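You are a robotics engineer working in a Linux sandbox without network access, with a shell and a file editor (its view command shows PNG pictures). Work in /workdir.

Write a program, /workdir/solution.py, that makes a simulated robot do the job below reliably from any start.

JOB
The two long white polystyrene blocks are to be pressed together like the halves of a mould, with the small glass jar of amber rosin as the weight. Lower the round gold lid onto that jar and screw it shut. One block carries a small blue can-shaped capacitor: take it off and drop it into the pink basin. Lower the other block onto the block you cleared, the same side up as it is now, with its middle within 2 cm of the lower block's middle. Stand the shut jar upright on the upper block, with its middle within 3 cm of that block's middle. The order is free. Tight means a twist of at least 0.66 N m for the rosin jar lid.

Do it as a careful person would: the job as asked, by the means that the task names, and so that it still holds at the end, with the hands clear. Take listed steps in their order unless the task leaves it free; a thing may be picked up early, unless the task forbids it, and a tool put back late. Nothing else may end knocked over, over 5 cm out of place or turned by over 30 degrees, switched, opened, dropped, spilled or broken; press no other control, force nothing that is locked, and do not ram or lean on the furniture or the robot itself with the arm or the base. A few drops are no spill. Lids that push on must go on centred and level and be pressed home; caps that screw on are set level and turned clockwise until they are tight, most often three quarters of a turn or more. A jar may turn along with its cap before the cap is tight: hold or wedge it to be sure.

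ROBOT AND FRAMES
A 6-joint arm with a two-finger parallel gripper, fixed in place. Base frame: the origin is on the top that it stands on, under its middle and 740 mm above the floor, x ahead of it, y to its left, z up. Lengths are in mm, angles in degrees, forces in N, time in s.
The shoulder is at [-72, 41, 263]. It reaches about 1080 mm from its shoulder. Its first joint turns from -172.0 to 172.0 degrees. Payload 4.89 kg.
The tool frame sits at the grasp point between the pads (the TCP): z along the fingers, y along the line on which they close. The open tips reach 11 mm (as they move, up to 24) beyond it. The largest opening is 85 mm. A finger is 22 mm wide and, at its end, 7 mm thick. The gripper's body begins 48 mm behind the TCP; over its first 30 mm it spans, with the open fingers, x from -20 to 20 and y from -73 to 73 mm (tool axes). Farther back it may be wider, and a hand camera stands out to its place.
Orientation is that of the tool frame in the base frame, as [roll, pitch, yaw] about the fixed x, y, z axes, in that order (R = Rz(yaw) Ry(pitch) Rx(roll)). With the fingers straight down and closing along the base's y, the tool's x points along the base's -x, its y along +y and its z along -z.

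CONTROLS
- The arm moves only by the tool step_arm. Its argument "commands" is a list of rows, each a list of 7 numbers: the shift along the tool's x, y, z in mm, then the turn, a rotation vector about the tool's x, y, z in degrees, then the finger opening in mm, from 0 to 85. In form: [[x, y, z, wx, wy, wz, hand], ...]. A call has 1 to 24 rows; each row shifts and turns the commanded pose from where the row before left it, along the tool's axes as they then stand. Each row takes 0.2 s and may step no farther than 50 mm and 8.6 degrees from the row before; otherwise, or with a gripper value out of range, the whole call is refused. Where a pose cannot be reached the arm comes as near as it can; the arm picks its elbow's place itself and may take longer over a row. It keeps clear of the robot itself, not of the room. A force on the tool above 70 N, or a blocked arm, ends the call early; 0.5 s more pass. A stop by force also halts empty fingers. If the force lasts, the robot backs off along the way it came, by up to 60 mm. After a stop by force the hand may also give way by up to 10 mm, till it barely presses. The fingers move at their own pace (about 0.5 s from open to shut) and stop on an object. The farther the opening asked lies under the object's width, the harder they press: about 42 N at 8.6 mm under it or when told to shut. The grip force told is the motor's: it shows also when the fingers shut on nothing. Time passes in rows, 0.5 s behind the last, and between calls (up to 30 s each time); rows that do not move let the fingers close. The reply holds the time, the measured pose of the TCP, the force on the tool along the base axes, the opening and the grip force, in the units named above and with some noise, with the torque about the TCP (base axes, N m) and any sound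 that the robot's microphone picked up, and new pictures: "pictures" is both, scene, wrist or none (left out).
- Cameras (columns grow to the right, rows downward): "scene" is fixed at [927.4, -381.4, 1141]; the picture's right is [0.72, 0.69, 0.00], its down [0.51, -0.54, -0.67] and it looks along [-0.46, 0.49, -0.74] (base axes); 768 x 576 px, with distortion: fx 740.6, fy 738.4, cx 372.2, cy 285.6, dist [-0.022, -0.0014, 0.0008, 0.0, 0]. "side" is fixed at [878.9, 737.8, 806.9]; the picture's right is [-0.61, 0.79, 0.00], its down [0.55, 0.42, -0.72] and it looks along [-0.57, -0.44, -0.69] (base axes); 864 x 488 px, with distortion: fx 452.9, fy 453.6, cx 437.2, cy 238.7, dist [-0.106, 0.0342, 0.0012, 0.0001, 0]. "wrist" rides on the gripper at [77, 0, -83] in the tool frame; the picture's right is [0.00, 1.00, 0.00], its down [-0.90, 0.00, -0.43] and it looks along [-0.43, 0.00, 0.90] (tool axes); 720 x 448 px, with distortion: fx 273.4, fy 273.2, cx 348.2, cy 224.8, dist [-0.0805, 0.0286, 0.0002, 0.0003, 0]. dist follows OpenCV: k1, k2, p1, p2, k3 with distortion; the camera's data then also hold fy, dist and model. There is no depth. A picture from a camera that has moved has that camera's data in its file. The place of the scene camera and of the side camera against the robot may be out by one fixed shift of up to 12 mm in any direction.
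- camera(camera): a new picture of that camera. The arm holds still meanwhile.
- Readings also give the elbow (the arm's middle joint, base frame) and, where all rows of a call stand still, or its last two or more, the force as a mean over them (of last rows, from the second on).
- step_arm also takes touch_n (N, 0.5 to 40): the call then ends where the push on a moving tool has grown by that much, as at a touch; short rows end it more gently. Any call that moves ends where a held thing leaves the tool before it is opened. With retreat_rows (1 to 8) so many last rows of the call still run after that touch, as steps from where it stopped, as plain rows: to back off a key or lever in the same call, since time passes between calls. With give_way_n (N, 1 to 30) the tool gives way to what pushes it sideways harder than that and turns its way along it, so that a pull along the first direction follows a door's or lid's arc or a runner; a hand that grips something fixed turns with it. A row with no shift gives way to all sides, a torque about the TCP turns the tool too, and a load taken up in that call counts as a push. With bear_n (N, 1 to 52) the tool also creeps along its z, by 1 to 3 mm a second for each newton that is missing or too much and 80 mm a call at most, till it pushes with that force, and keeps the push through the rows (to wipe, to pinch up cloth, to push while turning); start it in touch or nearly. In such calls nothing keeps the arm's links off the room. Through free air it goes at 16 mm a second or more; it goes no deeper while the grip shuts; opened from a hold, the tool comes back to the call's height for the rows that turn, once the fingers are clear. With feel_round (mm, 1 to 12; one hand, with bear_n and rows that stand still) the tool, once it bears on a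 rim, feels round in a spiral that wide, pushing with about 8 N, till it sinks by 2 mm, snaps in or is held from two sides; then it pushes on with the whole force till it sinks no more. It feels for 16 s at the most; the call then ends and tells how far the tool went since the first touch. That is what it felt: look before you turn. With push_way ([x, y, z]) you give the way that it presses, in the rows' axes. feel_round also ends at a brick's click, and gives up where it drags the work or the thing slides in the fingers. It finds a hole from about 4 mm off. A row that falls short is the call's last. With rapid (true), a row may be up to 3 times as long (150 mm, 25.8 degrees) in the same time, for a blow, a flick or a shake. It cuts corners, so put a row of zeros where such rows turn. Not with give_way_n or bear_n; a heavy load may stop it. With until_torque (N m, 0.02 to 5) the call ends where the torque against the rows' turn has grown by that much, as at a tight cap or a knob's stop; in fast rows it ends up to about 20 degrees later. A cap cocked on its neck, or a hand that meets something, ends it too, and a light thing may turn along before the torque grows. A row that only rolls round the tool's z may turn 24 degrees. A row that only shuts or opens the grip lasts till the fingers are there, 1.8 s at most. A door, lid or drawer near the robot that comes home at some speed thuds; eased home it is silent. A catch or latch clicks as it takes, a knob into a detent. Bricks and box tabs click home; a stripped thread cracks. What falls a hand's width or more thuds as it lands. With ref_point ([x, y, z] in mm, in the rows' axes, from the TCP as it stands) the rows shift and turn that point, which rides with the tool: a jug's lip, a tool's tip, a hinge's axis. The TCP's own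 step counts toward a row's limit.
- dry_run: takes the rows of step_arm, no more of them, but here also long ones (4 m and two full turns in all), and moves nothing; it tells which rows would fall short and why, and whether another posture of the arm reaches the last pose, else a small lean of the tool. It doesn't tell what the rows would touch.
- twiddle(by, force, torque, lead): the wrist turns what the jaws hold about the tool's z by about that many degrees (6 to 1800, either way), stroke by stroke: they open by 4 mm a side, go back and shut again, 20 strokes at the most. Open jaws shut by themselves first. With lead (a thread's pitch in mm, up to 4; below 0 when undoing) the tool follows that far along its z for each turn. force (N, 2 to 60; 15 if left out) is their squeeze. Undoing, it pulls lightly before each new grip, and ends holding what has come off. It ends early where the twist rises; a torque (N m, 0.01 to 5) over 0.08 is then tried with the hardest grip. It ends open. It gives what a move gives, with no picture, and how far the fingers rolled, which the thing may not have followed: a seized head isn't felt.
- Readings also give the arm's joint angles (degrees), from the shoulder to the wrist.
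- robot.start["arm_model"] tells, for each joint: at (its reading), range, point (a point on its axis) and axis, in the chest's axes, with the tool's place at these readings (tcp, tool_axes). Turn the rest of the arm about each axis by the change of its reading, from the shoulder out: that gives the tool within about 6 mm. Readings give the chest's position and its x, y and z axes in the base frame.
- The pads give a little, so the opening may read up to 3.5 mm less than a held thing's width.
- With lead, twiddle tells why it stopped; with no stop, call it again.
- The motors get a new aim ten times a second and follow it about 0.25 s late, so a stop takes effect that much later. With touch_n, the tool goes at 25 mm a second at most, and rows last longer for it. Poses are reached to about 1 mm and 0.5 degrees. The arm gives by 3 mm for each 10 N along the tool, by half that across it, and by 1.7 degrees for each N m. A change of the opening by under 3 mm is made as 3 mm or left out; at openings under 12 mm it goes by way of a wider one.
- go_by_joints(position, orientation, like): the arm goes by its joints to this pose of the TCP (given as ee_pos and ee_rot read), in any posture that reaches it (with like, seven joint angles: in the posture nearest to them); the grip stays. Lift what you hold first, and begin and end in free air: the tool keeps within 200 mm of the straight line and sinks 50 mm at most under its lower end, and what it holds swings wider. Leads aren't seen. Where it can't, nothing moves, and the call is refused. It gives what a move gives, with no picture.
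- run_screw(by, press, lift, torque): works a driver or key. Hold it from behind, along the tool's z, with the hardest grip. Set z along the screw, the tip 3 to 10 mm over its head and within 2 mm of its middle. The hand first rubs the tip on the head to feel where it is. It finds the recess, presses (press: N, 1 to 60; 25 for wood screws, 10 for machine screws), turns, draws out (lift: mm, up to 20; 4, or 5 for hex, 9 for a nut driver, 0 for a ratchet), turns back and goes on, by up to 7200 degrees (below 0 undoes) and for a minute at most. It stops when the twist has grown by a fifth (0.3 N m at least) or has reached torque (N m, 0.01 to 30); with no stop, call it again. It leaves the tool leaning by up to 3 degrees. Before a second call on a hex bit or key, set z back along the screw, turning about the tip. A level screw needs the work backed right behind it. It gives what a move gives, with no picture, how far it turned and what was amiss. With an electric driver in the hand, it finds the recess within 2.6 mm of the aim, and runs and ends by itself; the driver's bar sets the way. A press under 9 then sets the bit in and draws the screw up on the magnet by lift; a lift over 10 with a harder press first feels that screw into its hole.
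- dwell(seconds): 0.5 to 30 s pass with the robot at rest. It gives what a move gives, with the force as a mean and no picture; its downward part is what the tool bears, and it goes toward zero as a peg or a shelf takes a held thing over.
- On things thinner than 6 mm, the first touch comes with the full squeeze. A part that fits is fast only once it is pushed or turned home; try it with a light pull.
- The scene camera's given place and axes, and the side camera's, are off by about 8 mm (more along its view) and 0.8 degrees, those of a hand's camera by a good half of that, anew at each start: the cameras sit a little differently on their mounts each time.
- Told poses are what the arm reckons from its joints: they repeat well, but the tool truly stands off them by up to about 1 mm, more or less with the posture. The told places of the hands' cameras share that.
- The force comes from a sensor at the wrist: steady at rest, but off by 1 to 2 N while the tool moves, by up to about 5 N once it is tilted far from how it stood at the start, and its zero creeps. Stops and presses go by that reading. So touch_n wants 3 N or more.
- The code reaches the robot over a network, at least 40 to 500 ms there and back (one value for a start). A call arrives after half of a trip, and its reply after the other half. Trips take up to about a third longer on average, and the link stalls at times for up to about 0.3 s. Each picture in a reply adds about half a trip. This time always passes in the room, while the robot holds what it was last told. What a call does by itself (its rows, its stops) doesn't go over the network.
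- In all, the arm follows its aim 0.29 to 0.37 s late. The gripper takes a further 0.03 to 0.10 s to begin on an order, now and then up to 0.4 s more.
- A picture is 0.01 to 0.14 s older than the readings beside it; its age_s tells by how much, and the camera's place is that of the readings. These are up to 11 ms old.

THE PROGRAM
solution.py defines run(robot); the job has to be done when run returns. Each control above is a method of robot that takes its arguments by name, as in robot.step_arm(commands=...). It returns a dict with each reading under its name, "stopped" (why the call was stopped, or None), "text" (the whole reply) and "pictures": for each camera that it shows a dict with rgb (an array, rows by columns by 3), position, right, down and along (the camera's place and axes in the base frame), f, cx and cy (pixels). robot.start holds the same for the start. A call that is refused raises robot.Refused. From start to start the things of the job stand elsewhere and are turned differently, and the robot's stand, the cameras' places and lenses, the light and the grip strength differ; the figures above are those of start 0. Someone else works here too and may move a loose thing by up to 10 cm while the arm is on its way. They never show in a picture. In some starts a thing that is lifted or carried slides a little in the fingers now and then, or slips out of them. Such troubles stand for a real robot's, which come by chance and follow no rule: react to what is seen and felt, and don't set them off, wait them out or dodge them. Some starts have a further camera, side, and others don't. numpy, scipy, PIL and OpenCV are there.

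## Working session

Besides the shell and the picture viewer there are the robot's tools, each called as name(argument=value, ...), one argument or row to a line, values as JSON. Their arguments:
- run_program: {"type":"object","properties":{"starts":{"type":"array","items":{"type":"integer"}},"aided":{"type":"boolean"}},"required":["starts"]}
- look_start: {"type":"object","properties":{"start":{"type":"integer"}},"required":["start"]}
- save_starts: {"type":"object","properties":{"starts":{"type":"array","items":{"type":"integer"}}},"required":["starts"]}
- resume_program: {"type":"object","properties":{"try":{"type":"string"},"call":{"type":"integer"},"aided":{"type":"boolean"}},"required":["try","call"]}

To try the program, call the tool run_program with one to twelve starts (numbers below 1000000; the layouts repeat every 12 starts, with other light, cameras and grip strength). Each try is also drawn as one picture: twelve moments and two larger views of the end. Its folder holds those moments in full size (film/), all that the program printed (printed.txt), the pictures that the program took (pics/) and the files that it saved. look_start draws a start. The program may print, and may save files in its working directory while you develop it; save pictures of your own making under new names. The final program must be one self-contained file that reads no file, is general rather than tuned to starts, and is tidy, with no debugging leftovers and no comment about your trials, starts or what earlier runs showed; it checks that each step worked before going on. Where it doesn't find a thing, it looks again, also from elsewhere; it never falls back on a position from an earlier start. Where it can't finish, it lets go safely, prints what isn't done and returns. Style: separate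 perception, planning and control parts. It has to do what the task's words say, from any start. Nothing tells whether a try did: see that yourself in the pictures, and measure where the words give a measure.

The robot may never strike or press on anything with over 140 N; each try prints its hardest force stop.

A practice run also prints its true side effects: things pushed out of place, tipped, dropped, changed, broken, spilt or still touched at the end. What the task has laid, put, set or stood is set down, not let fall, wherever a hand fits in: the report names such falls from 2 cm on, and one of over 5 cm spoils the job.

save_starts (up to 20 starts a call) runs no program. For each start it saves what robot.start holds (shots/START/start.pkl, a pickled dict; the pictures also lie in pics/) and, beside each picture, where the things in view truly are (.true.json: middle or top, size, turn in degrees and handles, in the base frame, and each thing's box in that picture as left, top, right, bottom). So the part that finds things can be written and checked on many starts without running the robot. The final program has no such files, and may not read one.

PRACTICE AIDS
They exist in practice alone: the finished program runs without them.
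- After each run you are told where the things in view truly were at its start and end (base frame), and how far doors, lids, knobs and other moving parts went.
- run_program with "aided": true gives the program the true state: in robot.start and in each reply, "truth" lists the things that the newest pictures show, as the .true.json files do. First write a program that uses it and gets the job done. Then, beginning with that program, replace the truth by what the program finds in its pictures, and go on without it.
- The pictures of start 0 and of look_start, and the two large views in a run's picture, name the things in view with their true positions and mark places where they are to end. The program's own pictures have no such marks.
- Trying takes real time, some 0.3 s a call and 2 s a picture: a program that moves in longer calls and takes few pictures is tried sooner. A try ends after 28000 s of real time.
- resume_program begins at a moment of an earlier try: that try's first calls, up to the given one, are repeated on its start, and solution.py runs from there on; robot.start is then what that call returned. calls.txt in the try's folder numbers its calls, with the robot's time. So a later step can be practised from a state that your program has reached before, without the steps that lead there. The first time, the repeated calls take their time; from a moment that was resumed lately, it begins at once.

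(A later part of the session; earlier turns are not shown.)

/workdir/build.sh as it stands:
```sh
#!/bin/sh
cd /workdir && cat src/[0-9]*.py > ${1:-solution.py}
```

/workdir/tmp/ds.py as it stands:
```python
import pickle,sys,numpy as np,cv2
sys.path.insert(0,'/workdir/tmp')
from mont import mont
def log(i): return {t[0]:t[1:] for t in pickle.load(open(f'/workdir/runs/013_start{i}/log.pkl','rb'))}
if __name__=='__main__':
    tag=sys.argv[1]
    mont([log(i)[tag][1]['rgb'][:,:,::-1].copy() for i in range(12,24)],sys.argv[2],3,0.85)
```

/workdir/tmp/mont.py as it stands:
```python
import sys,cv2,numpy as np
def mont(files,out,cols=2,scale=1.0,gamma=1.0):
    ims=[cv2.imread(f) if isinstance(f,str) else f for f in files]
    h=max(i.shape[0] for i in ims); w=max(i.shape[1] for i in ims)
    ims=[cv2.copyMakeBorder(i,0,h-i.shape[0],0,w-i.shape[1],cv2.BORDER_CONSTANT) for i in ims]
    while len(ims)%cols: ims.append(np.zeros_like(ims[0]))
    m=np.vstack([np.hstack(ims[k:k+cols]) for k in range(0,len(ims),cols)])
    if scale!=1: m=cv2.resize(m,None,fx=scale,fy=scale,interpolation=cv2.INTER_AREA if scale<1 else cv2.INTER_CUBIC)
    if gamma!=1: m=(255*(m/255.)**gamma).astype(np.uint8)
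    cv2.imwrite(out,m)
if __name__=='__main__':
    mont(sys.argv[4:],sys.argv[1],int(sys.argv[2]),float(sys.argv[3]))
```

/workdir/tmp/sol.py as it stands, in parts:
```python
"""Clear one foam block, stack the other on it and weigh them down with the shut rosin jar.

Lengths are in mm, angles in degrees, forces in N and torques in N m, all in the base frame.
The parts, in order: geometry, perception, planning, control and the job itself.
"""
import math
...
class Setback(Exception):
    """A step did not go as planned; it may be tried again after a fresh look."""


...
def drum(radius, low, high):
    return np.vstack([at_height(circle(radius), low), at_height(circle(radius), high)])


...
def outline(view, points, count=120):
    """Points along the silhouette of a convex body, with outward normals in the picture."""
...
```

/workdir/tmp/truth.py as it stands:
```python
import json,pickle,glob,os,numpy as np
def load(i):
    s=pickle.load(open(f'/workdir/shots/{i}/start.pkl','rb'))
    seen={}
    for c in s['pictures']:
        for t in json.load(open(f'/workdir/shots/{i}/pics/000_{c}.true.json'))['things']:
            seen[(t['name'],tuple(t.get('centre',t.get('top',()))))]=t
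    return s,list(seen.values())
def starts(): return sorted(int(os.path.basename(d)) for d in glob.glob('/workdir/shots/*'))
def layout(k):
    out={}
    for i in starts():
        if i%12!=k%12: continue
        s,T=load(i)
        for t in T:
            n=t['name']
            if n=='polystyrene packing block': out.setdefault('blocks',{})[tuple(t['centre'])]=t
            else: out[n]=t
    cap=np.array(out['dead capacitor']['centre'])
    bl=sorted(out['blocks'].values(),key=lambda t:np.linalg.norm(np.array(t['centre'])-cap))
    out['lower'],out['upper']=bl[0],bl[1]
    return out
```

```bash
cd /workdir && cat > src/0_head.py <<'E'
"""Clear one foam block, stack the other on it and weigh them down with the shut rosin jar.

Lengths are in mm, angles in degrees, forces in N and torques in N m, all in the base frame.
The parts, in order: geometry, perception, planning, control and the job itself.
"""
import math
from dataclasses import dataclass, replace

import cv2
import numpy as np
from scipy.linalg import eigh
from scipy.optimize import least_squares
from scipy.spatial.transform import Rotation


class Setback(Exception):
    """A step did not go as planned; it may be tried again after a fresh look."""


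# ======================================================================================
# Geometry
# ======================================================================================

def wrap(angle, period=360.0):
    return (angle + period / 2) % period - period / 2


def direction(angle):
    return np.array([math.cos(math.radians(angle)), math.sin(math.radians(angle))])


def bearing(vector):
    return math.degrees(math.atan2(vector[1], vector[0]))


def distance(a, b):
    return np.linalg.norm(np.asarray(a) - b, axis=-1)


def at_height(xy, z):
    xy = np.asarray(xy, float)
    return np.concatenate([xy, np.full(xy.shape[:-1] + (1,), z)], axis=-1)


def grid(centre, span, cell):
    """Level square grid round centre; the first index runs along x, the second along y."""
    steps = np.arange(-round(span / cell), round(span / cell) + 1) * float(cell)
    return centre + np.stack(np.meshgrid(steps, steps, indexing="ij"), axis=-1)


def circle(radius, count=48):
    return radius * np.array([direction(a) for a in np.arange(count) * 360 / count])


def lattice(xs, ys, zs):
    return np.stack(np.meshgrid(xs, ys, zs), axis=-1).reshape(-1, 3).astype(float)


@dataclass(frozen=True)
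class Solid:
    """A box that is grown by radius across its z; with no length and width, it is a drum."""
    centre: np.ndarray
    axes: np.ndarray
    half: np.ndarray
    radius: float = 0.0

    def gap(self, points):
        beyond = np.maximum(np.abs((points - self.centre) @ self.axes) - self.half, 0)
        across = np.maximum(np.hypot(beyond[..., 0], beyond[..., 1]) - self.radius, 0)
        return np.hypot(across, beyond[..., 2])

    def hides(self, points, eye, margin=3.0):
        """Which of the points lie behind this solid's bounding box, seen from eye."""
        half = self.half + [self.radius, self.radius, 0] + margin
        start = (eye - self.centre) @ self.axes
        rays = (points - eye) @ self.axes + 1e-9
        crossings = np.sort([(-half - start) / rays, (half - start) / rays], axis=0)
        enters, leaves = crossings[0].max(axis=-1), crossings[1].min(axis=-1)
        return (enters < leaves) & (enters < 1) & (leaves > 0)

    def samples(self, apart=14.0):
        """Points spread through the solid, out to its edges."""
        spans = [np.linspace(-h, h, math.ceil(2 * h / apart) + 1) for h in self.half]
        points = lattice(*spans)
        if self.radius:
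            points = (points[:, None] + at_height(circle(self.radius, 12), 0)).reshape(-1, 3)
        return points @ self.axes.T + self.centre


@dataclass(frozen=True)
class Kind:
    """The size of a kind of thing: half its length and width, or its radius, and its height."""
    half_length: float
    half_width: float
    radius: float
    height: float

    @property
    def width(self):
        return 2 * (self.half_width + self.radius)


BLOCK = Kind(130.0, 30.0, 0.0, 90.0)
CAN = Kind(0.0, 0.0, 12.5, 36.0)
LYING_CAN = Kind(18.0, 12.5, 0.0, 25.0)
JAR = Kind(0.0, 0.0, 32.0, 41.0)
LID = Kind(0.0, 0.0, 28.5, 9.0)
SHUT_JAR = Kind(0.0, 0.0, 32.0, 43.5)
BASIN = Kind(0.0, 0.0, 142.0, 103.0)
BLOCK_BEVEL = 3.5
MOUTH_RADIUS, ROSIN_RADIUS, ROSIN_HEIGHT = 22.5, 24.0, 22.0


@dataclass(frozen=True)
class Thing:
    """A thing in its place: its middle, the height of its underside and its long direction."""
    kind: Kind
    xy: np.ndarray
    z: float = 0.0
    yaw: float = 0.0

    @property
    def top(self):
        return self.z + self.kind.height

    @property
    def axes(self):
        c, s = direction(self.yaw)
        return np.array([[c, -s, 0], [s, c, 0], [0, 0, 1]])

    @property
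    def solid(self):
        kind = self.kind
        half = np.array([kind.half_length, kind.half_width, kind.height / 2])
        return Solid(at_height(self.xy, self.z + half[2]), self.axes, half, kind.radius)

    def gap(self, xy):
        """Level distance of points from the thing's footprint."""
        return self.solid.gap(at_height(xy, self.top))

    def to_base(self, points):
        return points @ self.axes.T + at_height(self.xy, self.z)

    def to_local(self, points):
        return (points - at_height(self.xy, self.z)) @ self.axes

    def nudged(self, change):
        return replace(self, xy=self.xy + change[:2], yaw=self.yaw + change[2])


E
cat > src/1_perception.py <<'E'
# ======================================================================================
# Perception
# ======================================================================================

class View:
    """A picture with its camera, and the colour measures that tell the things apart."""

    def __init__(self, picture, mount=np.zeros(6), screens=()):
        self.picture = picture
        self.screens = list(screens)            # solids known to stand in the way
        self.remount(mount)
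        smooth = cv2.GaussianBlur(np.asarray(picture["rgb"], np.float32), (0, 0), 0.8)
        red, green, blue = cv2.split(np.log(smooth + 4))
        self.blue = blue                        # high on white foam
        self.warmth = red - blue                # high on rosin and gold, low on the capacitor
        self.pink = red - 2 * green + blue      # high on the basin, low on wood

    def remount(self, mount):
        """Correct the told camera pose by a shift and a turn in the camera's own axes."""
        told = np.column_stack([self.picture[axis] for axis in ("right", "down", "along")])
        self.origin = self.picture["position"] + told @ mount[:3]
        self.axes = told @ Rotation.from_rotvec(mount[3:], degrees=True).as_matrix()

    def flatten(self, points):
        """Points on the undistorted picture plane, and their depths."""
        local = (points - self.origin) @ self.axes
        depth = np.maximum(local[..., 2:], 1.0)
        return local[..., :2] / depth, depth[..., 0]

    def project(self, points):
        flat, _ = self.flatten(points)
        x, y = flat[..., 0], flat[..., 1]
        k1, k2, p1, p2, k3 = self.picture.get("dist", (0.0,) * 5)
        r2 = np.minimum(x * x + y * y, 3.5)
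        gain = 1 + r2 * (k1 + r2 * (k2 + r2 * k3))
        u = x * gain + 2 * p1 * x * y + p2 * (r2 + 2 * x * x)
        v = y * gain + 2 * p2 * x * y + p1 * (r2 + 2 * y * y)
        fx, fy = self.picture["f"], self.picture.get("fy", self.picture["f"])
        return np.stack([fx * u + self.picture["cx"], fy * v + self.picture["cy"]], axis=-1)

    def scale(self, points):
        """Pixels to the millimetre at these points."""
        return self.picture["f"] / self.flatten(points)[1]

    def level(self, channel, xy, z):
        """A colour measure on a level grid at height z."""
        return read(channel, self.project(at_height(xy, z)))


def read(channel, pixels):
    """Values at a 2-D array of pixels; NaN outside the picture."""
    pixels = np.clip(pixels, -9, 9999).astype(np.float32)
    return cv2.remap(channel, pixels, None, cv2.INTER_LINEAR, borderValue=math.nan)


def shifted(image, offset):
    """The image as read at an offset (rows, columns) from each cell."""
    move = np.float32([[1, 0, -offset[1]], [0, 1, -offset[0]]])
    return cv2.warpAffine(image, move, image.shape[::-1], borderValue=math.nan)


def peaks(score, apart, count=4):
    """Indices of the highest positive values of a grid, at least apart cells from each other."""
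    score = np.nan_to_num(score).astype(np.float32)
    for _ in range(count):
        row, column = np.unravel_index(np.argmax(score), score.shape)
        if score[row, column] <= 0:
            return
        yield row, column
        cv2.circle(score, (int(column), int(row)), int(apart), 0.0, -1)


# ---- rough places --------------------------------------------------------------------

def block_guesses(view, centre, span, z, cell=5.0):
    """Scored places where a pale, plain top has a block's dark edge all round it."""
    half = np.array([BLOCK.half_length, BLOCK.half_width])
    rough = np.abs(view.blue - cv2.GaussianBlur(view.blue, (0, 0), 2.0))
    foam = np.clip((0.75 - view.warmth) / 0.2, 0, 1) * np.clip((0.06 - rough) / 0.04, 0, 1)
    cells = grid(centre, span + half[0] + 15, cell)
    planes = [view.level(view.blue, cells, z), view.level(view.blue, cells, z + BLOCK.height),
              view.level(foam, cells, z + BLOCK.height)]
    size, middle = cells.shape[:2], (len(cells) - 1) / 2
    steps = (np.arange(len(cells)) - middle) * cell
    length, width = (2 * int(h / cell) - 1 for h in half)
    best, best_yaw = np.zeros(size, np.float32), np.zeros(size)
    for yaw in range(0, 180, 4):
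        turn = cv2.getRotationMatrix2D((middle, middle), -yaw, 1.0)
        foot, top, pale = (cv2.warpAffine(p, turn, size, borderValue=math.nan) for p in planes)
        eye = np.array([direction(yaw), direction(yaw + 90)]) @ (view.origin[:2] - centre)
        score = np.zeros(size, np.float32)
        for axis, strip, weight in ((0, (width, 1), 0.15), (1, (1, length), 0.35)):
            for sign in (-1, 1):
                inner, outer = (sign * np.eye(2)[axis] * (half[axis] + d) / cell for d in (-7, 7))
                falls = [np.nan_to_num(shifted(p, inner) - shifted(p, outer)) for p in (foot, top)]
                face_seen = np.expand_dims(sign * (eye[axis] - steps) > half[axis], 1 - axis)
                score += weight * cv2.blur(np.clip(np.where(face_seen, *falls) * 2, -0.5, 1), strip)
        score *= cv2.blur(np.nan_to_num(pale), (width - 2, length - 2))
        score = cv2.warpAffine(score, turn, size, flags=cv2.INTER_LINEAR | cv2.WARP_INVERSE_MAP)
        best_yaw[score > best] = yaw
        best = np.maximum(best, score)
    best[distance(cells, centre) > span] = 0
    return [(float(best[i]), Thing(BLOCK, cells[i], z, best_yaw[i]))
            for i in peaks(best, 0.9 * BLOCK.width / cell)]


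def guesses(view, kind, centre, span, z=0.0):
    """Scored rough places for a kind of thing that stands at height z within span of centre."""
    if kind is BLOCK:
        return block_guesses(view, centre, span, z)
    channel, height, inner, outer, contrast = {
        CAN: (-view.warmth, CAN.height - 6, 9, 23, 0.5),
        LYING_CAN: (-view.warmth, CAN.radius, 7, 27, 0.5),
        JAR: (view.warmth, 31.0, 9, 26, 0.9),
        LID: (view.warmth, LID.height, 22, 34, 0.3),
        SHUT_JAR: (view.warmth, SHUT_JAR.height, 22, 34, 0.3),
        BASIN: (view.pink, BASIN.height, 122, 165, 0.25),
    }[kind]
    cell = outer / 14
    cells = grid(centre, span + outer, cell)
    image = cv2.GaussianBlur(view.level(channel, cells, z + height), (5, 5), 1.0)
    score = np.zeros_like(image)
    for way in circle(1 / cell, 16):
        fall = np.nan_to_num(shifted(image, way * inner) - shifted(image, way * outer))
        score += np.clip(fall / contrast, -1, 1) / 16
    score[distance(cells, centre) > span] = 0
    yaws = range(0, 180, 30) if kind.half_length else [0]
    return [(float(score[i]), Thing(kind, cells[i], z, yaw))
            for i in peaks(score, outer / cell) for yaw in yaws]


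# ---- exact places --------------------------------------------------------------------

def silhouette(view, points, count):
    """Points along the outline of a convex body; each row ends with its normal in the picture."""
    flat, _ = view.flatten(points)
    order = cv2.convexHull(flat.astype(np.float32), returnPoints=False).ravel()
    order = np.append(order, order[0])
    run = np.concatenate([[0], np.cumsum(distance(flat[order[1:]], flat[order[:-1]]))])
    marks = (np.arange(count) + 0.5) / count * run[-1]
    side = np.searchsorted(run, marks) - 1
    edge = points[order[side + 1]] - points[order[side]]
    samples = points[order[side]] + edge * ((marks - run[side]) / np.diff(run)[side])[:, None]
    tangent = view.project(samples + 1e-3 * edge) - view.project(samples)
    normals = np.column_stack([tangent[:, 1], -tangent[:, 0]])
    return np.hstack([samples, normals / (distance(normals, 0)[:, None] + 1e-12)])


def rosin_outline(view, jar):
    """The rosin shows clearly only through the mouth, as the overlap of two discs."""
    discs = (ROSIN_RADIUS, ROSIN_HEIGHT), (MOUTH_RADIUS, JAR.height)
    parts = []
    for (radius, z), (other_radius, other_z) in (discs, discs[::-1]):
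        rim = silhouette(view, jar.to_base(at_height(circle(radius), z)), 64)
        rays = rim[:, :3] - view.origin
        crossing = view.origin + rays * ((jar.z + other_z - view.origin[2]) / rays[:, 2:])
        parts.append(rim[distance(crossing[:, :2], jar.xy) < other_radius])
    return np.vstack(parts) if sum(map(len, parts)) else rim


def expected_edges(view, thing):
    """A thing's outline, the measure that falls across it, the least fall and the bevel."""
    kind = thing.kind
    if kind is JAR:
        return rosin_outline(view, thing), view.warmth, 0.15, 0.0
    if kind is BLOCK:
        x, y = kind.half_length - BLOCK_BEVEL, kind.half_width - BLOCK_BEVEL
        body = lattice((-x, x), (-y, y), (BLOCK_BEVEL, kind.height - BLOCK_BEVEL))
        return silhouette(view, thing.to_base(body), 160), np.exp(view.blue / 2), 0.3, BLOCK_BEVEL
    if kind is BASIN:
        body, channel, least = at_height(circle(kind.radius), kind.height), view.pink, 0.04
    elif kind in (LID, SHUT_JAR):
        body, channel, least = at_height(circle(LID.radius - 1), kind.height), view.warmth, 0.04
    else:
        body = np.vstack([at_height(circle(CAN.radius), z) for z in (0, CAN.height)])
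        if kind is LYING_CAN:
            body = body[:, ::-1] + [-CAN.height / 2, 0, CAN.radius]
        channel, least = -view.warmth, 0.1
    return silhouette(view, thing.to_base(body), 64), channel, least, 0.0


class Edges:
    """The edges that a view shows within reach pixels of a thing's expected outline."""

    def __init__(self, view, thing, reach, screens):
        outline, channel, least, self.bevel = expected_edges(view, thing)
        points, self.normals = outline[:, :3], outline[:, 3:]
        start = view.project(points) + self.normals * (self.bevel * view.scale(points))[:, None]
        steps = np.arange(-reach - 1.5, reach + 1.6, 0.5)
        profile = read(channel, start[:, None] + steps[:, None] * self.normals[:, None])
        fall = profile[:, :-4] - profile[:, 4:]
        self.in_sight = np.isfinite(fall[:, fall.shape[1] // 2])
        for screen in view.screens + list(screens):
            self.in_sight &= ~screen.hides(points, view.origin)
        best = 1 + np.argmax(np.nan_to_num(fall[:, 1:-1]), axis=1)
        before, peak, after = (fall[np.arange(len(fall)), best + k] for k in (-1, 0, 1))
        self.found = self.in_sight & (peak > least) & (peak >= before) & (peak >= after)
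        offset = steps[best + 2] + (after - before) / np.maximum(2 * peak - before - after, 1e-6) / 4
        self.pixels = (start + offset[:, None] * self.normals)[self.found]
        self.view, self.local = view, thing.to_local(points)[self.found]

    def misfit(self, thing):
        """How many pixels the outline lies outside each edge, with the thing so placed."""
        points = thing.to_base(self.local)
        gap = np.sum((self.view.project(points) - self.pixels) * self.normals[self.found], axis=1)
        return gap + self.bevel * self.view.scale(points)

    def weakest_share(self, part, whole):
        """The share that one set of outline points has of another, in the direction worst off."""
        part, whole = (self.normals[chosen].T @ self.normals[chosen] for chosen in (part, whole))
        return eigh(part, whole + 0.1 * np.eye(2), eigvals_only=True)[0]


@dataclass(frozen=True)
class Sighting:
    thing: Thing
    in_sight: float         # share of the outline that the view could show
    support: float = 0.0    # share of that which has an edge right on it

    @property
    def sure(self):
        return self.in_sight > 0.35 and self.support > 0.6


def fit(view, thing, slack, screens=()):
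    """Pull a thing whose place is right to within slack mm onto the edges in a view.

    Blur makes things look a little larger or smaller, so a common offset of all edges is
    fitted too; a large one means that this is something else.
    """
    scale = float(view.scale(at_height(thing.xy, thing.top)))
    if not 0.3 < scale < 5 or view.origin[2] < thing.top + 30:
        return Sighting(thing, 0.0)
    wide = max(3.0, slack * scale)
    weights = [0.05, 0.05, 0.05 if thing.kind.half_length else 10.0, 1.0]
    for reach in (wide, max(3.0, wide / 2), 3.0, 2.5):
        edges = Edges(view, thing, reach, screens)
        in_sight = edges.weakest_share(edges.in_sight, slice(None))
        if edges.found.sum() < 14:
            return Sighting(thing, in_sight)
        solved = least_squares(
            lambda p: np.append(edges.misfit(thing.nudged(p)) + p[3], p * weights),
            np.zeros(4), bounds=(-slack, slack), loss="cauchy", f_scale=reach / 4, max_nfev=20)
        thing = thing.nudged(solved.x)
    leeway = 1.0 + scale * (3.0 if thing.kind is BASIN else 0.4)
    close = edges.found.copy()
    close[edges.found] = (np.abs(solved.fun[:-4]) < leeway) & (abs(solved.x[3]) < leeway)
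    support = min(close.sum() / edges.in_sight.sum(), 2 * edges.weakest_share(close, edges.in_sight))
    return Sighting(thing, in_sight, support)


def calibrate(views, things):
    """The hand camera's true seat on its mount, from views of the same things from all sides.

    Returns the correction and the share of the edges that agree with it; that share is low
    if something was moved between the views.
    """
    traced = []
    for index, thing in enumerate(things):
        others = [other.solid for other in things if other is not thing]
        for view in views:
            seen = fit(view, thing, 14, others)
            if seen.sure and seen.in_sight > 0.7:
                traced.append((index, Edges(view, seen.thing, 2.5, others)))
    if len({id(edges.view) for _, edges in traced}) < len(views):
        return np.zeros(6), 0.0

    def misfit(p):
        for view in views:
            view.remount(p[:6])
        own = p[6:].reshape(-1, 4)
        gaps = [edges.misfit(things[i].nudged(own[i])) + own[i, 3] for i, edges in traced]
        return np.concatenate(gaps + [p[:6] / [10, 10, 10, 1, 1, 1], p[6:] / 100])

    start = least_squares(misfit, np.zeros(6 + 4 * len(things)), method="lm").x
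    solved = least_squares(misfit, start, loss="cauchy", f_scale=0.5)
    return solved.x[:6], float(np.mean(np.abs(misfit(solved.x)) < 1))


E
cat > tmp/common.py <<'E'
import sys,pickle,time,os
os.system('/workdir/build.sh /workdir/tmp/sol.py')
sys.path.insert(0,'/workdir/tmp')
from sol import *
import sol
from truth import load
from ds import log,mont
TR=pickle.load(open('/workdir/tmp/truth.pkl','rb'))
np.set_printoptions(precision=1,sign="+",floatmode="fixed",suppress=True,linewidth=170)
def hand(st):
    R=Rotation.from_euler('xyz',st['ee_rot'],degrees=True).as_matrix(); w=st['opening']/2; t=11
    B=[((0,0,-63),(20,73,15))]+[b for s in(-1,1) for b in (((0,s*(w+4),t-19),(11,4,19)),((0,s*(w+12),t-50),(14,14,12)))]
    return [Solid(R@np.array(c)+st['ee_pos'],R,np.array(h,float)) for c,h in B]
def wview(entry,mount=np.zeros(6)):
    st,p,T=entry; return View(p,mount,hand(st))
def things(i):
    T=TR[i%12]; y=T['yaw']+90
    return dict(lower=Thing(BLOCK,T['lower'],0,y),upper=Thing(BLOCK,T['upper'],0,y),jar=Thing(JAR,T['jar']),lid=Thing(LID,T['lid']),can=Thing(CAN,T['cap'],90),basin=Thing(BASIN,T['basin']))
def draw(v,ths=(),z=1,edges=True):
    im=cv2.resize(np.ascontiguousarray(v.picture['rgb'][:,:,::-1]),None,fx=z,fy=z,interpolation=cv2.INTER_CUBIC)
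    for t in ths:
        for q in v.project(expected_edges(v,t)[0][:,:3]): cv2.circle(im,tuple(int(round(c)) for c in np.clip((q+.5)*z-.5,-99,9999)),1,(0,0,255),-1)
        if edges:
            for q in Edges(v,t,2.5,()).pixels: cv2.circle(im,tuple(int(round(c)) for c in (q+.5)*z-.5),1,(0,255,0),-1)
    return im
E
cat > tmp/t_det.py <<'E'
from common import *
M={}
for i in range(12,24):
    D=log(i); T=things(i); m,a=calibrate([wview(D[k]) for k in('over0','over90','cap90','cap270','far')],[T[k] for k in('lower','upper','jar','lid')]); M[i]=m; print(i,m,round(a,2),end='; ')
pickle.dump(M,open('mounts.pkl','wb')); print()
R=[]
for i in range(12,24):
    D=log(i); T=things(i)
    for tag in D:
        v=wview(D[tag],M[i])
        for kind,z,names in((BLOCK,0,('lower','upper')),(JAR,0,('jar',)),(LID,0,('lid',)),(SHUT_JAR,0,()),(CAN,90,('can',)),(CAN,0,()),(BASIN,0,('basin',))):
            hit=set()
            for sc,g in guesses(v,kind,v.origin[:2],450,z):
                s=fit(v,g,20 if kind is BASIN else 10); d=[(distance(s.thing.xy,T[n].xy),n) for n in names]
                ok=bool(d) and min(d)[0]<15
                if ok and min(d)[1] in hit: continue
                if ok: hit.add(min(d)[1])
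                R.append((i,tag,kind,z,ok,sc,s.in_sight,s.support,min(d)[0] if d else -1,s.thing.xy,float(v.scale(at_height(g.xy,g.top)))))
pickle.dump(R,open('det.pkl','wb'))
E
cat > tmp/t_det2.py <<'E'
from common import *
R=pickle.load(open('det.pkl','rb'))
for nm in('BLOCK','JAR','LID','SHUT_JAR','CAN','BASIN'):
    k=getattr(sol,nm); r=[x for x in R if x[2]==k]
    t=np.array([x[5:9] for x in r if x[4] and x[6]>.35]); f=sorted([x for x in r if not x[4] and x[6]>.35 and x[7]>.5],key=lambda x:-x[5]*x[7])
    if len(t): print(nm,'true',len(t),'score',np.percentile(t[:,0],[0,5,25,50])*100,'support',np.percentile(t[:,2],[0,5,25,50])*100,'err',np.percentile(t[:,3],[50,95,100]))
    print('   false',len(f),[(x[0],x[1],x[3],round(x[5],2),round(x[6],1),round(x[7],2),int(x[8])) for x in f[:7]])
E
cd tmp && time python3 t_det.py && python3 t_det2.py | sed 's/np.float64//g'
```

```text
12 [-8.8 +1.7 -1.3 -0.1 +0.4 +0.2] 0.95; 13 [+1.6 -2.9 -4.8 -0.2 -0.6 -0.1] 0.92; 14 [-3.3 -0.0 -2.2 -0.4 +0.2 +0.2] 0.94; 15 [-2.5 +1.0 -1.0 -0.3 +0.2 +0.5] 0.96; 16 [+0.9 -1.4 -9.1 -0.2 +0.8 -0.6] 0.92; 17 [-1.9 +0.5 +1.7 -0.2 +0.1 -0.3] 0.93; 18 [+1.3 +1.3 +0.7 -0.0 -0.2 +0.5] 0.93; 19 [-2.0 +2.3 +5.7 -0.2 +0.0 +0.2] 0.93; 20 [-0.9 -0.7 -4.6 -0.5 +0.1 +0.4] 0.9; 21 [-3.8 -1.2 -7.2 +0.3 +0.3 +0.6] 0.88; 22 [+3.3 +1.0 +2.1 -0.6 -0.3 -0.1] 0.9; 23 [-2.2 +0.9 +1.6 +0.2 -0.7 +0.1] 0.93; 
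BLOCK true 125 score [+37.1 +48.6 +69.3 +80.5] support [+13.0 +85.8 +89.4 +93.8] err [ +1.4  +3.2 +12.4]
   false 39 [(22, 'far', 0, 0.52, (1.0), (0.74), 44), (21, 'far', 0, 0.51, (1.0), (0.7), 63), (19, 'far', 0, 0.49, (1.0), (0.72), 58), (23, 'far', 0, 0.49, (1.0), (0.72), 63), (18, 'far', 0, 0.5, (1.0), (0.7), 66), (14, 'far', 0, 0.48, (1.0), (0.72), 61), (12, 'far', 0, 0.48, (1.0), (0.72), 58)]
JAR true 86 score [ +39.7  +85.4  +98.3 +100.0] support [  +0.0  +16.7  +97.9 +100.0] err [ +1.6  +4.9 +10.7]
   false 18 [(14, 'over90', 0, 0.65, (1.0), (0.65), 623), (19, 'over90', 0, 0.7, (1.0), (0.6), 527), (12, 'over0', 0, 0.72, (1.0), (0.57), 222), (16, 'over90', 0, 0.72, (1.0), (0.54), 601), (12, 'far', 0, 0.47, (0.4), (0.83), 272), (18, 'upper', 0, 0.7, (0.4), (0.54), 321), (17, 'upper', 0, 0.56, (0.5), (0.65), 539)]
LID true 78 score [+65.4 +75.2 +88.4 +93.5] support [+48.4 +62.5 +80.1 +88.3] err [ +1.7  +5.2 +10.3]
   false 88 [(23, 'over90', 0, 0.94, (1.0), (0.8), 134), (13, 'cap270', 0, 1.0, (1.0), (0.73), 242), (13, 'far', 0, 1.0, (1.0), (0.67), 239), (22, 'over90', 0, 0.95, (1.0), (0.7), 140), (22, 'cap270', 0, 0.87, (0.6), (0.76), 142), (20, 'over90', 0, 0.83, (1.0), (0.8), 108), (13, 'over0', 0, 1.0, (1.0), (0.61), 237)]
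   false 85 [(14, 'basin', 0, 0.88, (1.0), (0.94), -1), (19, 'basin', 0, 0.91, (1.0), (0.91), -1), (23, 'over0', 0, 0.89, (1.0), (0.92), -1), (15, 'basin', 0, 0.88, (1.0), (0.92), -1), (23, 'basin', 0, 0.85, (1.0), (0.91), -1), (13, 'basin', 0, 0.84, (1.0), (0.91), -1), (16, 'basin', 0, 0.86, (1.0), (0.84), -1)]
CAN true 8 score [+75.0 +78.5 +85.7 +87.4] support [+0.0 +0.0 +0.0 +0.0] err [ +8.8 +14.8 +14.9]
   false 19 [(20, 'jar', 0, 0.88, (1.0), (0.75), -1), (19, 'jar', 0, 0.87, (1.0), (0.73), -1), (22, 'jar', 0, 0.86, (1.0), (0.72), -1), (20, 'upper', 0, 0.76, (0.5), (0.79), -1), (23, 'jar', 0, 0.89, (1.0), (0.64), -1), (21, 'upper', 0, 0.78, (1.0), (0.67), -1), (20, 'upper', 90, 0.87, (0.5), (0.6), 346)]
BASIN true 12 score [+62.3 +64.9 +69.6 +75.1] support [+49.2 +52.3 +59.4 +61.7] err [+1.6 +3.1 +3.3]
   false 11 [(14, 'upper', 0, 0.22, (0.5), (0.54), 388), (14, 'over0', 0, 0.17, (0.7), (0.63), 654), (20, 'far', 0, 0.16, (0.6), (0.67), 699), (17, 'over90', 0, 0.17, (0.5), (0.61), 526), (17, 'over90', 0, 0.15, (0.6), (0.6), 691), (17, 'jar', 0, 0.12, (0.5), (0.67), 681), (16, 'cap90', 0, 0.13, (0.5), (0.61), 498)]
real	1m58.931s
user	2m7.680s
sys	0m4.827s
```

```bash
cd /workdir/tmp && cat > t3.py <<'E'
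from common import *
M=pickle.load(open('mounts.pkl','rb')); ims=[]
def crop(v,im,P,h=40,z=2):
    u,w=v.project(P).astype(int); im=cv2.copyMakeBorder(im,h*z*2,h*z*2,h*z*2,h*z*2,cv2.BORDER_CONSTANT); return im[(w+h)*z:(w+3*h)*z,(u+h)*z:(u+3*h)*z]
def g(ch,a,b): return cv2.resize(np.repeat(((ch-a)/(b-a)*255).clip(0,255).astype(np.uint8)[...,None],3,-1),None,fx=2,fy=2)
for tag in('over90','cap90','cap270'):
  for mode in (0,1):
    for i in range(12,23):
        v=wview(log(i)[tag],M[i]); c=things(i)['can']; P=at_height(c.xy,110)
        ims.append(crop(v,draw(v,[c],2,False) if mode==0 else g(v.warmth,-1,1),P))
mont(ims,'a.png',11)
E
python3 t3.py
```

```text
(no output)
```

View /workdir/tmp/a.png

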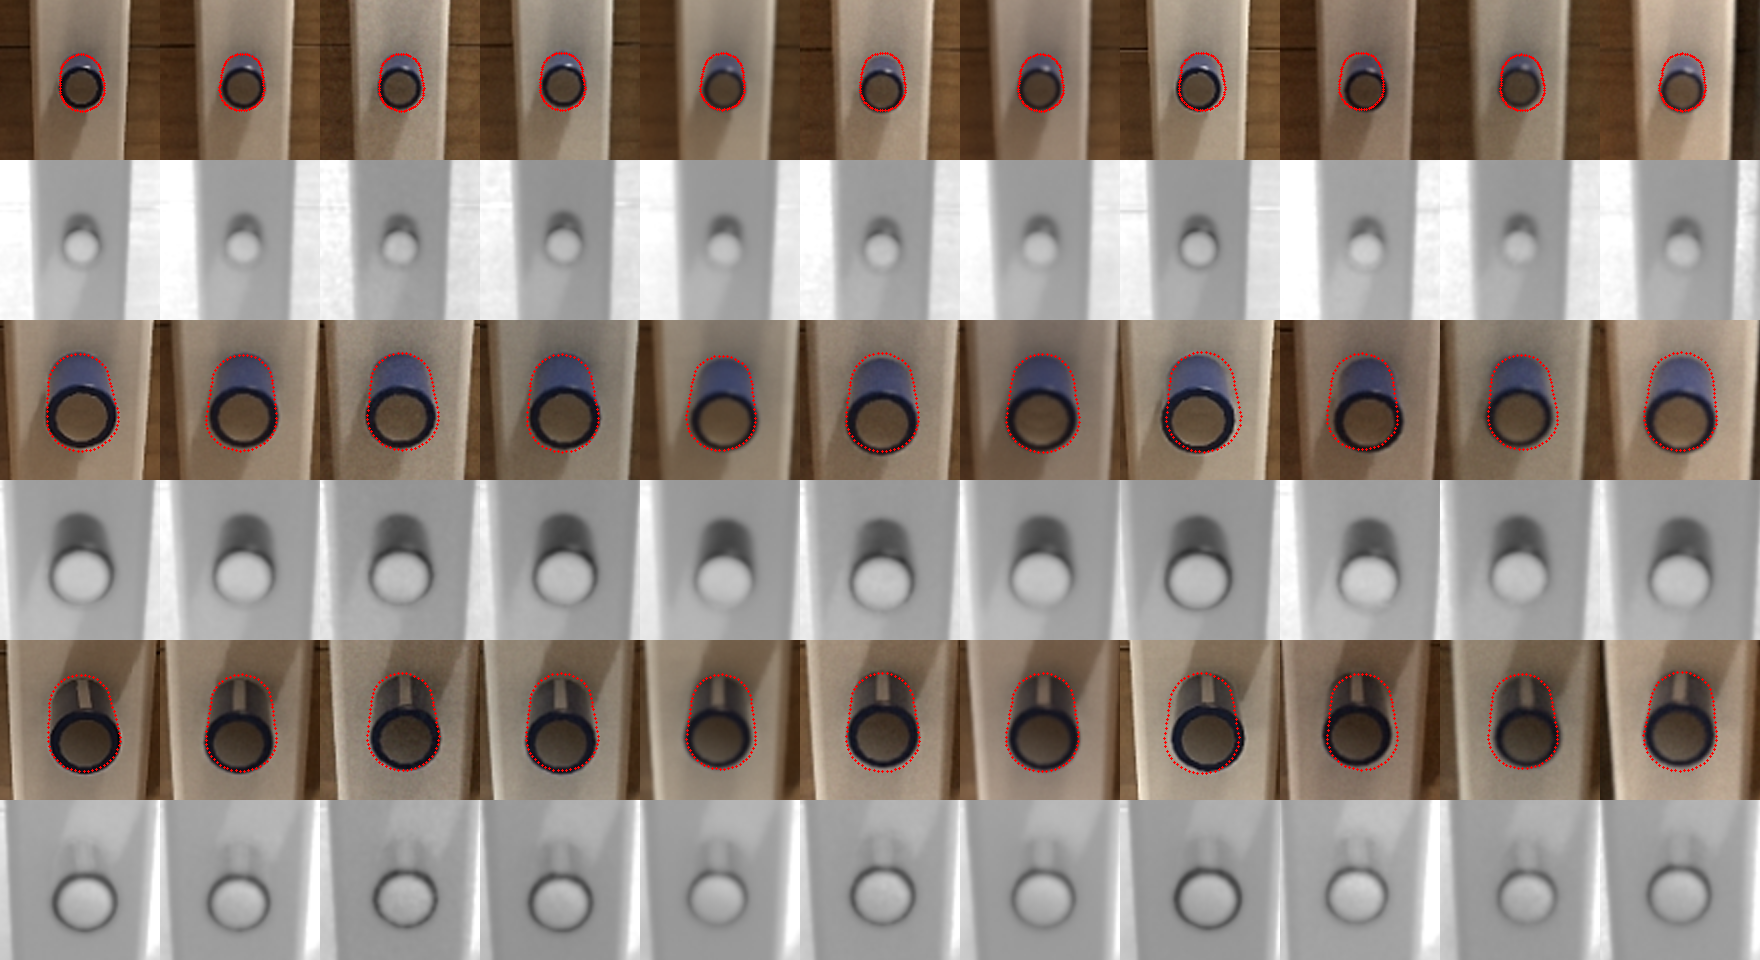

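```bash
cd /workdir && python3 - <<'E'
s=open('src/1_perception.py').read()
s=s.replace("""        self.warmth = red - blue                # high on rosin and gold, low on the capacitor
""","""        self.dark = -red                        # high on the capacitor
        self.warmth = red - blue                # high on rosin and gold, low on glass
""")
s=s.replace("CAN: (-view.warmth, CAN.height - 6, 9, 23, 0.5)","CAN: (view.dark, CAN.height - 8, 9, 21, 0.6)")
s=s.replace("LYING_CAN: (-view.warmth, CAN.radius, 7, 27, 0.5)","LYING_CAN: (view.dark, CAN.radius, 8, 27, 0.6)")
s=s.replace("channel, least = -view.warmth, 0.1","channel, least = view.dark, 0.1")
s=s.replace("np.exp(view.blue / 2), 0.3,","np.exp(view.blue / 2), 0.6,")
open('src/1_perception.py','w').write(s)
E
cd tmp; ls ../runs/007_start4/pics | head -30 | tr '\n' ' '; cat > t3.py <<'E'
from common import *
M=pickle.load(open('mounts.pkl','rb')); ims=[]
for i in (12,21):
    v=wview(log(i)['basin'],M[i]); s=fit(v,things(i)['basin'],20); print(s.support,s.thing.xy-things(i)['basin'].xy)
    ims.append(draw(v,[s.thing])); ims.append(np.repeat(((v.pink+.4)*255).clip(0,255).astype(np.uint8)[...,None],3,-1))
import glob
f=sorted(glob.glob('../runs/007_start4/pics/*wrist.png')); ims+=[cv2.imread(f[-1]),cv2.imread(f[len(f)//2])]
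mont(ims,'a.png',2)
E
python3 t3.py
```

```text
044_wrist.json 044_wrist.png 049_wrist.json 049_wrist.png 054_wrist.json 054_wrist.png 067_wrist.json 067_wrist.png 071_wrist.json 071_wrist.png 076_wrist.json 076_wrist.png 081_wrist.json 081_wrist.png 086_wrist.json 086_wrist.png 091_wrist.json 091_wrist.png 096_wrist.json 096_wrist.png 101_wrist.json 101_wrist.png 105_wrist.json 105_wrist.png 111_wrist.json 111_wrist.png 0.7419354838709677 [+0.4 +0.5]
0.5483870967741935 [+0.4 -0.1]
```

View /workdir/tmp/a.png

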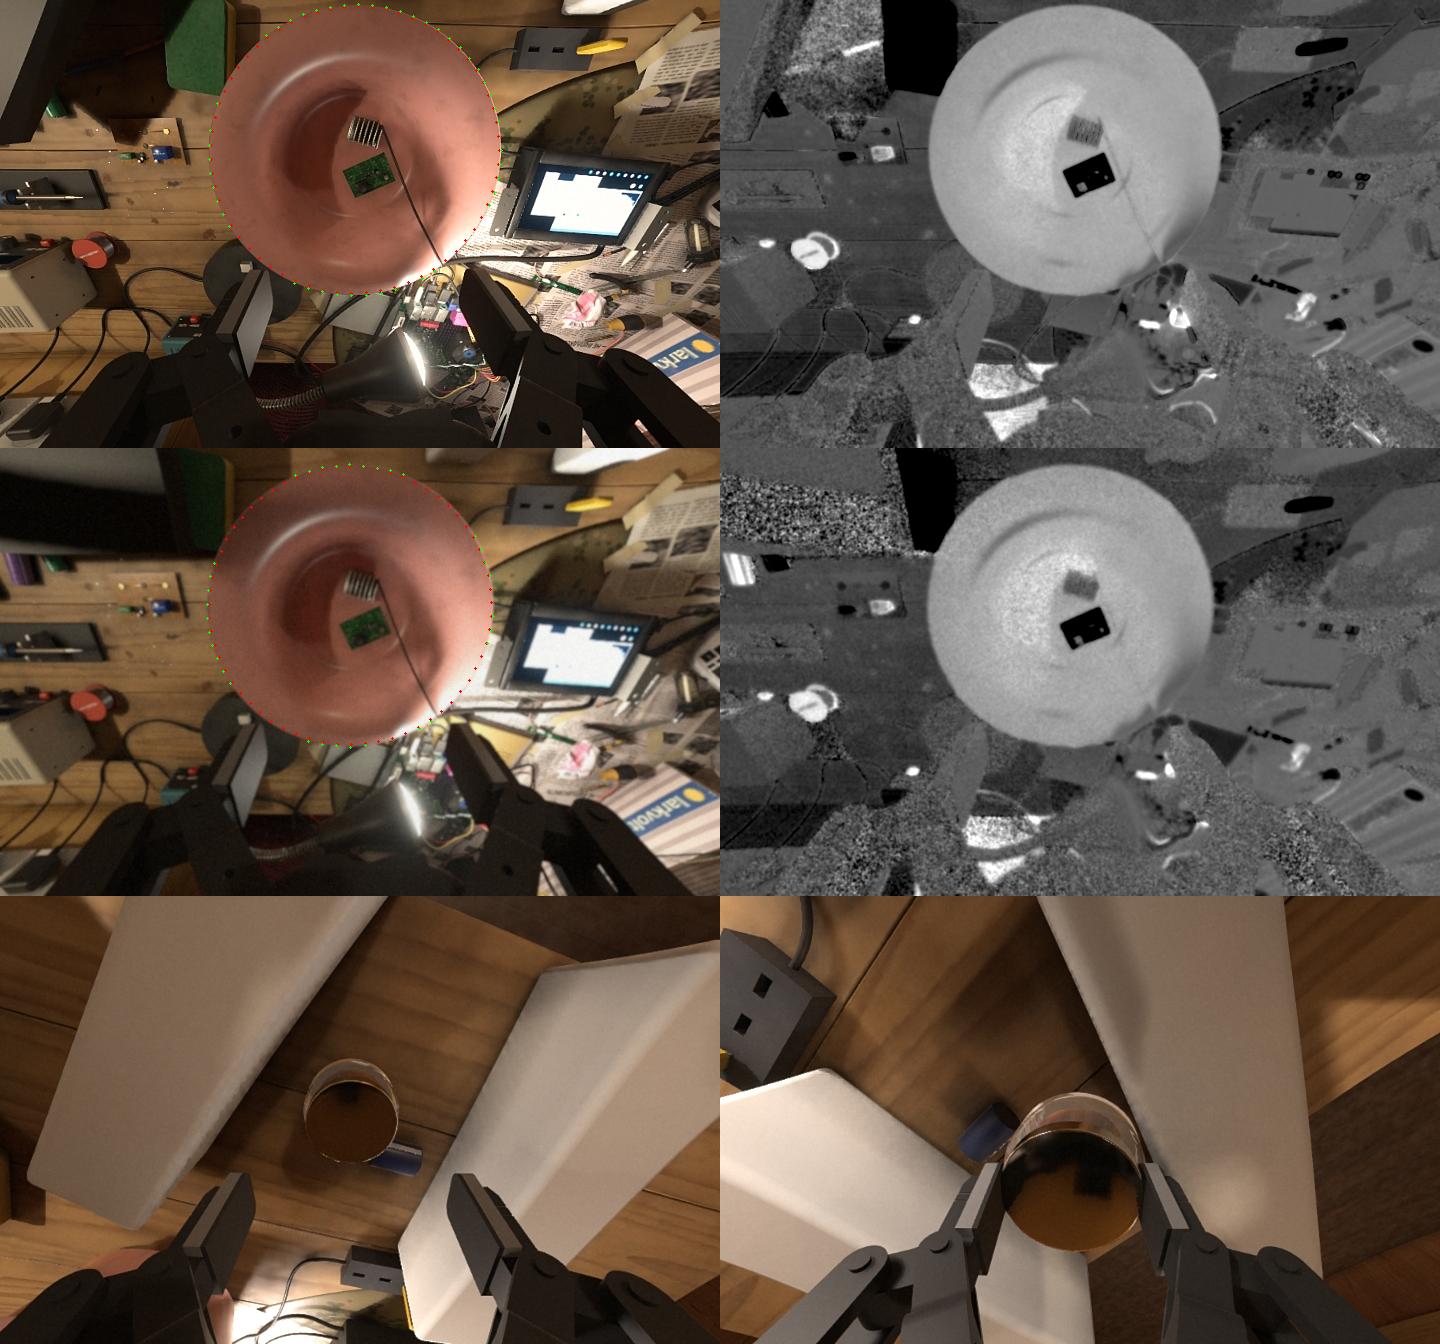

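```bash
cd /workdir && python3 - <<'E'
s=open('src/1_perception.py').read()
s=s.replace("        self.dark = -red                        # high on the capacitor\n","        self.navy = blue - 2 * red              # high on the capacitor\n")
s=s.replace("view.dark","view.navy")
s=s.replace("return self.in_sight > 0.35 and self.support > 0.6","return self.in_sight > 0.35 and self.support > 0.65")
s=s.replace("""    for reach in (wide, max(3.0, wide / 2), 3.0, 2.5):
""","""    leeway = 1.0 + scale * (3.0 if thing.kind is BASIN else 0.4)
    for reach in (wide, max(3.0, wide / 2), leeway + 1.5, leeway + 1.0):
""").replace("""    leeway = 1.0 + scale * (3.0 if thing.kind is BASIN else 0.4)
    close""","    close")
s+='''# ---- what is known of the bench ------------------------------------------------------

class BareMap:
    """Where the bench top has been seen as bare wood, so that nothing stands there."""
    CELL = 4.0

    def __init__(self, centre):
        self.cells = grid(centre, 600, self.CELL)
        self.bare = np.zeros(self.cells.shape[:2], bool)

    def add(self, view, things):
        """The wood's colour is taken from right round the things, as this view shows it."""
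        gaps = np.min([thing.gap(self.cells) for thing in things], axis=0)
        steep = distance(self.cells, view.origin[:2]) < 1.1 * view.origin[2]
        warmth, pink = (cv2.blur(view.level(channel, self.cells, 0.0), (3, 3))
                        for channel in (view.warmth, view.pink))
        sample = steep & (gaps > 10) & (gaps < 80) & (warmth > 0.6)
        if sample.sum() > 400:
            warmer, pinker = warmth - np.median(warmth[sample]), pink - np.median(pink[sample])
            self.bare |= steep & (warmer > -0.2) & (warmer < 0.3) & (np.abs(pinker) < 0.1)

    def room(self, things):
        """How far each cell is from anything but bare wood and the feet of the given things."""
        free = self.bare.copy()
        for thing in things:
            free |= thing.gap(self.cells) < 6
        free = cv2.morphologyEx(free.astype(np.uint8), cv2.MORPH_CLOSE, np.ones((3, 3), np.uint8))
        return self.CELL * cv2.distanceTransform(free, cv2.DIST_L2, 5)

    def lookup(self, values, xy):
        index = np.round((xy - self.cells[0, 0]) / self.CELL).astype(int).clip(0, len(values) - 1)
        return values[index[..., 0], index[..., 1]]


class Scene:
    """The things of the job as last seen, by name."""

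    def __init__(self):
        self.things = {}
        self.mount = np.zeros(6)
        self.bare = None

    def others(self, *names):
        return [thing for name, thing in self.things.items() if name not in names]

    def blocks(self, *but):
        return [thing for thing in self.others(*but) if thing.kind is BLOCK]

    def screens(self, name):
        """The other things as they may stand in the way; the basin is open at the top."""
        return [thing.solid for thing in self.others(name, "basin")]

    def can_stand(self, name, thing):
        """Whether a thing could be there: on the bench or on a block, and in no other thing."""
        carried = any(abs(block.top - thing.z) < 1 and block.gap(thing.xy) < 5
                      for block in self.blocks(name))
        return (thing.z == 0 or carried) and not any(
            other.z < thing.top and thing.z < other.top
            and other.gap(thing.xy) < 0.6 * thing.kind.width / 2
            for other in self.others(name, "basin"))

    def seek(self, view, name, kinds, centre, span):
        """Look in one view for a thing that may be of any of these kinds; note it if found."""
        levels = {0.0} | {block.top for block in self.blocks(name)}
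        found = []
        for kind in kinds:
            for z in [0.0] if kind is BASIN else levels:
                for score, rough in guesses(view, kind, centre, span, z):
                    if score > (0.35 if kind in (BLOCK, BASIN) else 0.55) and self.can_stand(name, rough):
                        seen = fit(view, rough, 20 if kind is BASIN else 10, self.screens(name))
                        if seen.sure and self.can_stand(name, seen.thing):
                            found.append((score + 2 * seen.support, seen.thing))
        if found:
            self.things[name] = max(found, key=lambda pair: pair[0])[1]
        return bool(found)

    def follow(self, view):
        """Check each known thing against a view, and find it again if it has been moved.

        Returns the names of the things that were seen.
        """
        seen, missed = set(), []
        for name, thing in self.things.items():
            sighting = fit(view, thing, 8, self.screens(name))
            if sighting.sure:
                self.things[name] = sighting.thing
                seen.add(name)
            elif sighting.in_sight > 0.6:
                missed.append(name)
        for name in missed:
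            thing = self.things[name]
            if self.seek(view, name, [thing.kind], thing.xy, 130):
                seen.add(name)
        if self.bare is not None:
            self.bare.add(view, self.others("basin"))
        return seen


def leads(pictures, kind):
    """Rough places of a kind of thing in uncalibrated pictures, the likeliest first."""
    scored = [guess for picture in pictures
              for guess in guesses(View(picture), kind, np.zeros(2), 1100)]
    ranked = sorted(scored, key=lambda guess: -guess[0] - 0.3 * sum(
        score for score, other in scored if distance(other.xy, guess[1].xy) < 50))
    chosen = []
    for _, thing in ranked:
        if all(distance(thing.xy, other.xy) > 150 for other in chosen):
            chosen.append(thing)
    return chosen


def free_floor(view, basin):
    """The spot near the middle of the basin's floor that is farthest from what lies in it."""
    cells = grid(basin.xy, 90, 2.0)
    pink = np.nan_to_num(view.level(view.pink, cells, 8.0))
    clear = (pink > np.median(pink) - 0.15).astype(np.uint8)
    room = 2.0 * cv2.distanceTransform(clear, cv2.DIST_L2, 5)
    offset = distance(cells, basin.xy)
    merit = np.where(offset < 36, np.minimum(room, 35) - 0.2 * offset, -np.inf)
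    return cells[np.unravel_index(np.argmax(merit), merit.shape)]


'''
open('src/1_perception.py','w').write(s)
s=open('src/0_head.py').read()
s=s.replace("Kind(0.0, 0.0, 142.0, 103.0)","Kind(0.0, 0.0, 144.0, 103.0)")
open('src/0_head.py','w').write(s)
E
cat > tmp/t_scene.py <<'E'
from common import *
M=pickle.load(open('mounts.pkl','rb')); ims=[]
for i in range(12,24):
    D=log(i); T=things(i); S=Scene(); S.bare=BareMap(T['lower'].xy); line=f'{i} '; t=time.time()
    for tag in('over90','over0','cap90','cap270','far','upper','basin','jar','lid'):
        v=wview(D[tag],M[i]); 
        for n,k in(('lower',BLOCK),('upper',BLOCK),('can',CAN),('jar',JAR),('lid',LID),('basin',BASIN)):
            if n not in S.things and S.seek(v,n,[k],v.origin[:2],500):
                th=S.things[n]; e=min(distance(th.xy,q.xy) for q in T.values() if q.kind==k); line+=f'{n}@{tag}{"" if e<6 else "!!%d"%e}{"z%d"%th.z if th.z!=(90 if n=="can" else 0) else ""} '
        old=dict(S.things); seen=S.follow(v)
        for n in seen:
            if distance(old[n].xy,S.things[n].xy)>7: line+=f'[jump {n}@{tag} {distance(old[n].xy,S.things[n].xy):.0f}] '
        if tag=='basin': line+=str(free_floor(v,T['basin'])-T['basin'].xy)+('' if 'basin' in seen else 'NOBASIN')
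        if tag=='far': im=(S.bare.room(S.others('basin'))*3).clip(0,200).astype(np.uint8)+55*S.bare.bare.astype(np.uint8); ims.append(cv2.cvtColor(im,cv2.COLOR_GRAY2BGR))
    print(line,'%.0fs'%(time.time()-t))
mont(ims,'a.png',6)
E
cd tmp && python3 t_scene.py
```

```text
12 lower@over90 upper@over90 can@over90 jar@over90 lid@over90 basin@basin [-30.0 -18.0] 3s
13 lower@over90 upper@over90 can@over90 lid@over90 jar@over0 basin@basin [-10.0 -34.0] 3s
14 lower@over90 upper@over90 can@over90 jar@over90 lid@over90 basin@basin [-32.0 +12.0] 3s
15 lower@over90 upper@over90 can@over90 jar@over90 lid@over90 basin@basin [-30.0 -18.0] 3s
16 lower@over90 upper@over90 can@over90 jar@over90 lid@over90 basin@basin [-30.0 -18.0] 3s
17 lower@over90 upper@over90 can@over90 jar@over90 lid@over90 [jump lid@upper 10] basin@basin [-34.0 +10.0][jump lid@lid 10]  3s
18 lower@over90 upper@over90 can@over90 jar@over90 lid@over90 basin@basin [-30.0 -18.0] 3s
19 lower@over90 upper@over90 can@over90 jar@over90 lid@over90 basin@basin [-16.0 +32.0] 3s
20 lower@over90 upper@over90 can@over90 jar@over90 lid@over90 [jump lid@cap270 8] [jump lid@far 8] basin@basin [-32.0 -16.0] 3s
21 lower@over90 upper@over90 can@over90 jar@over90 lid@over90 [jump lid@cap270 31] basin@basin [-34.0  +8.0][jump lid@lid 27]  3s
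22 lower@over90 upper@over90 can@over90 jar@over90 lid@over90 basin@basin [-12.0 -32.0] 3s
23 lower@over90 upper@over90 can@over90 jar@over90 lid@over90 basin@basin [-34.0 +10.0] 3s
```

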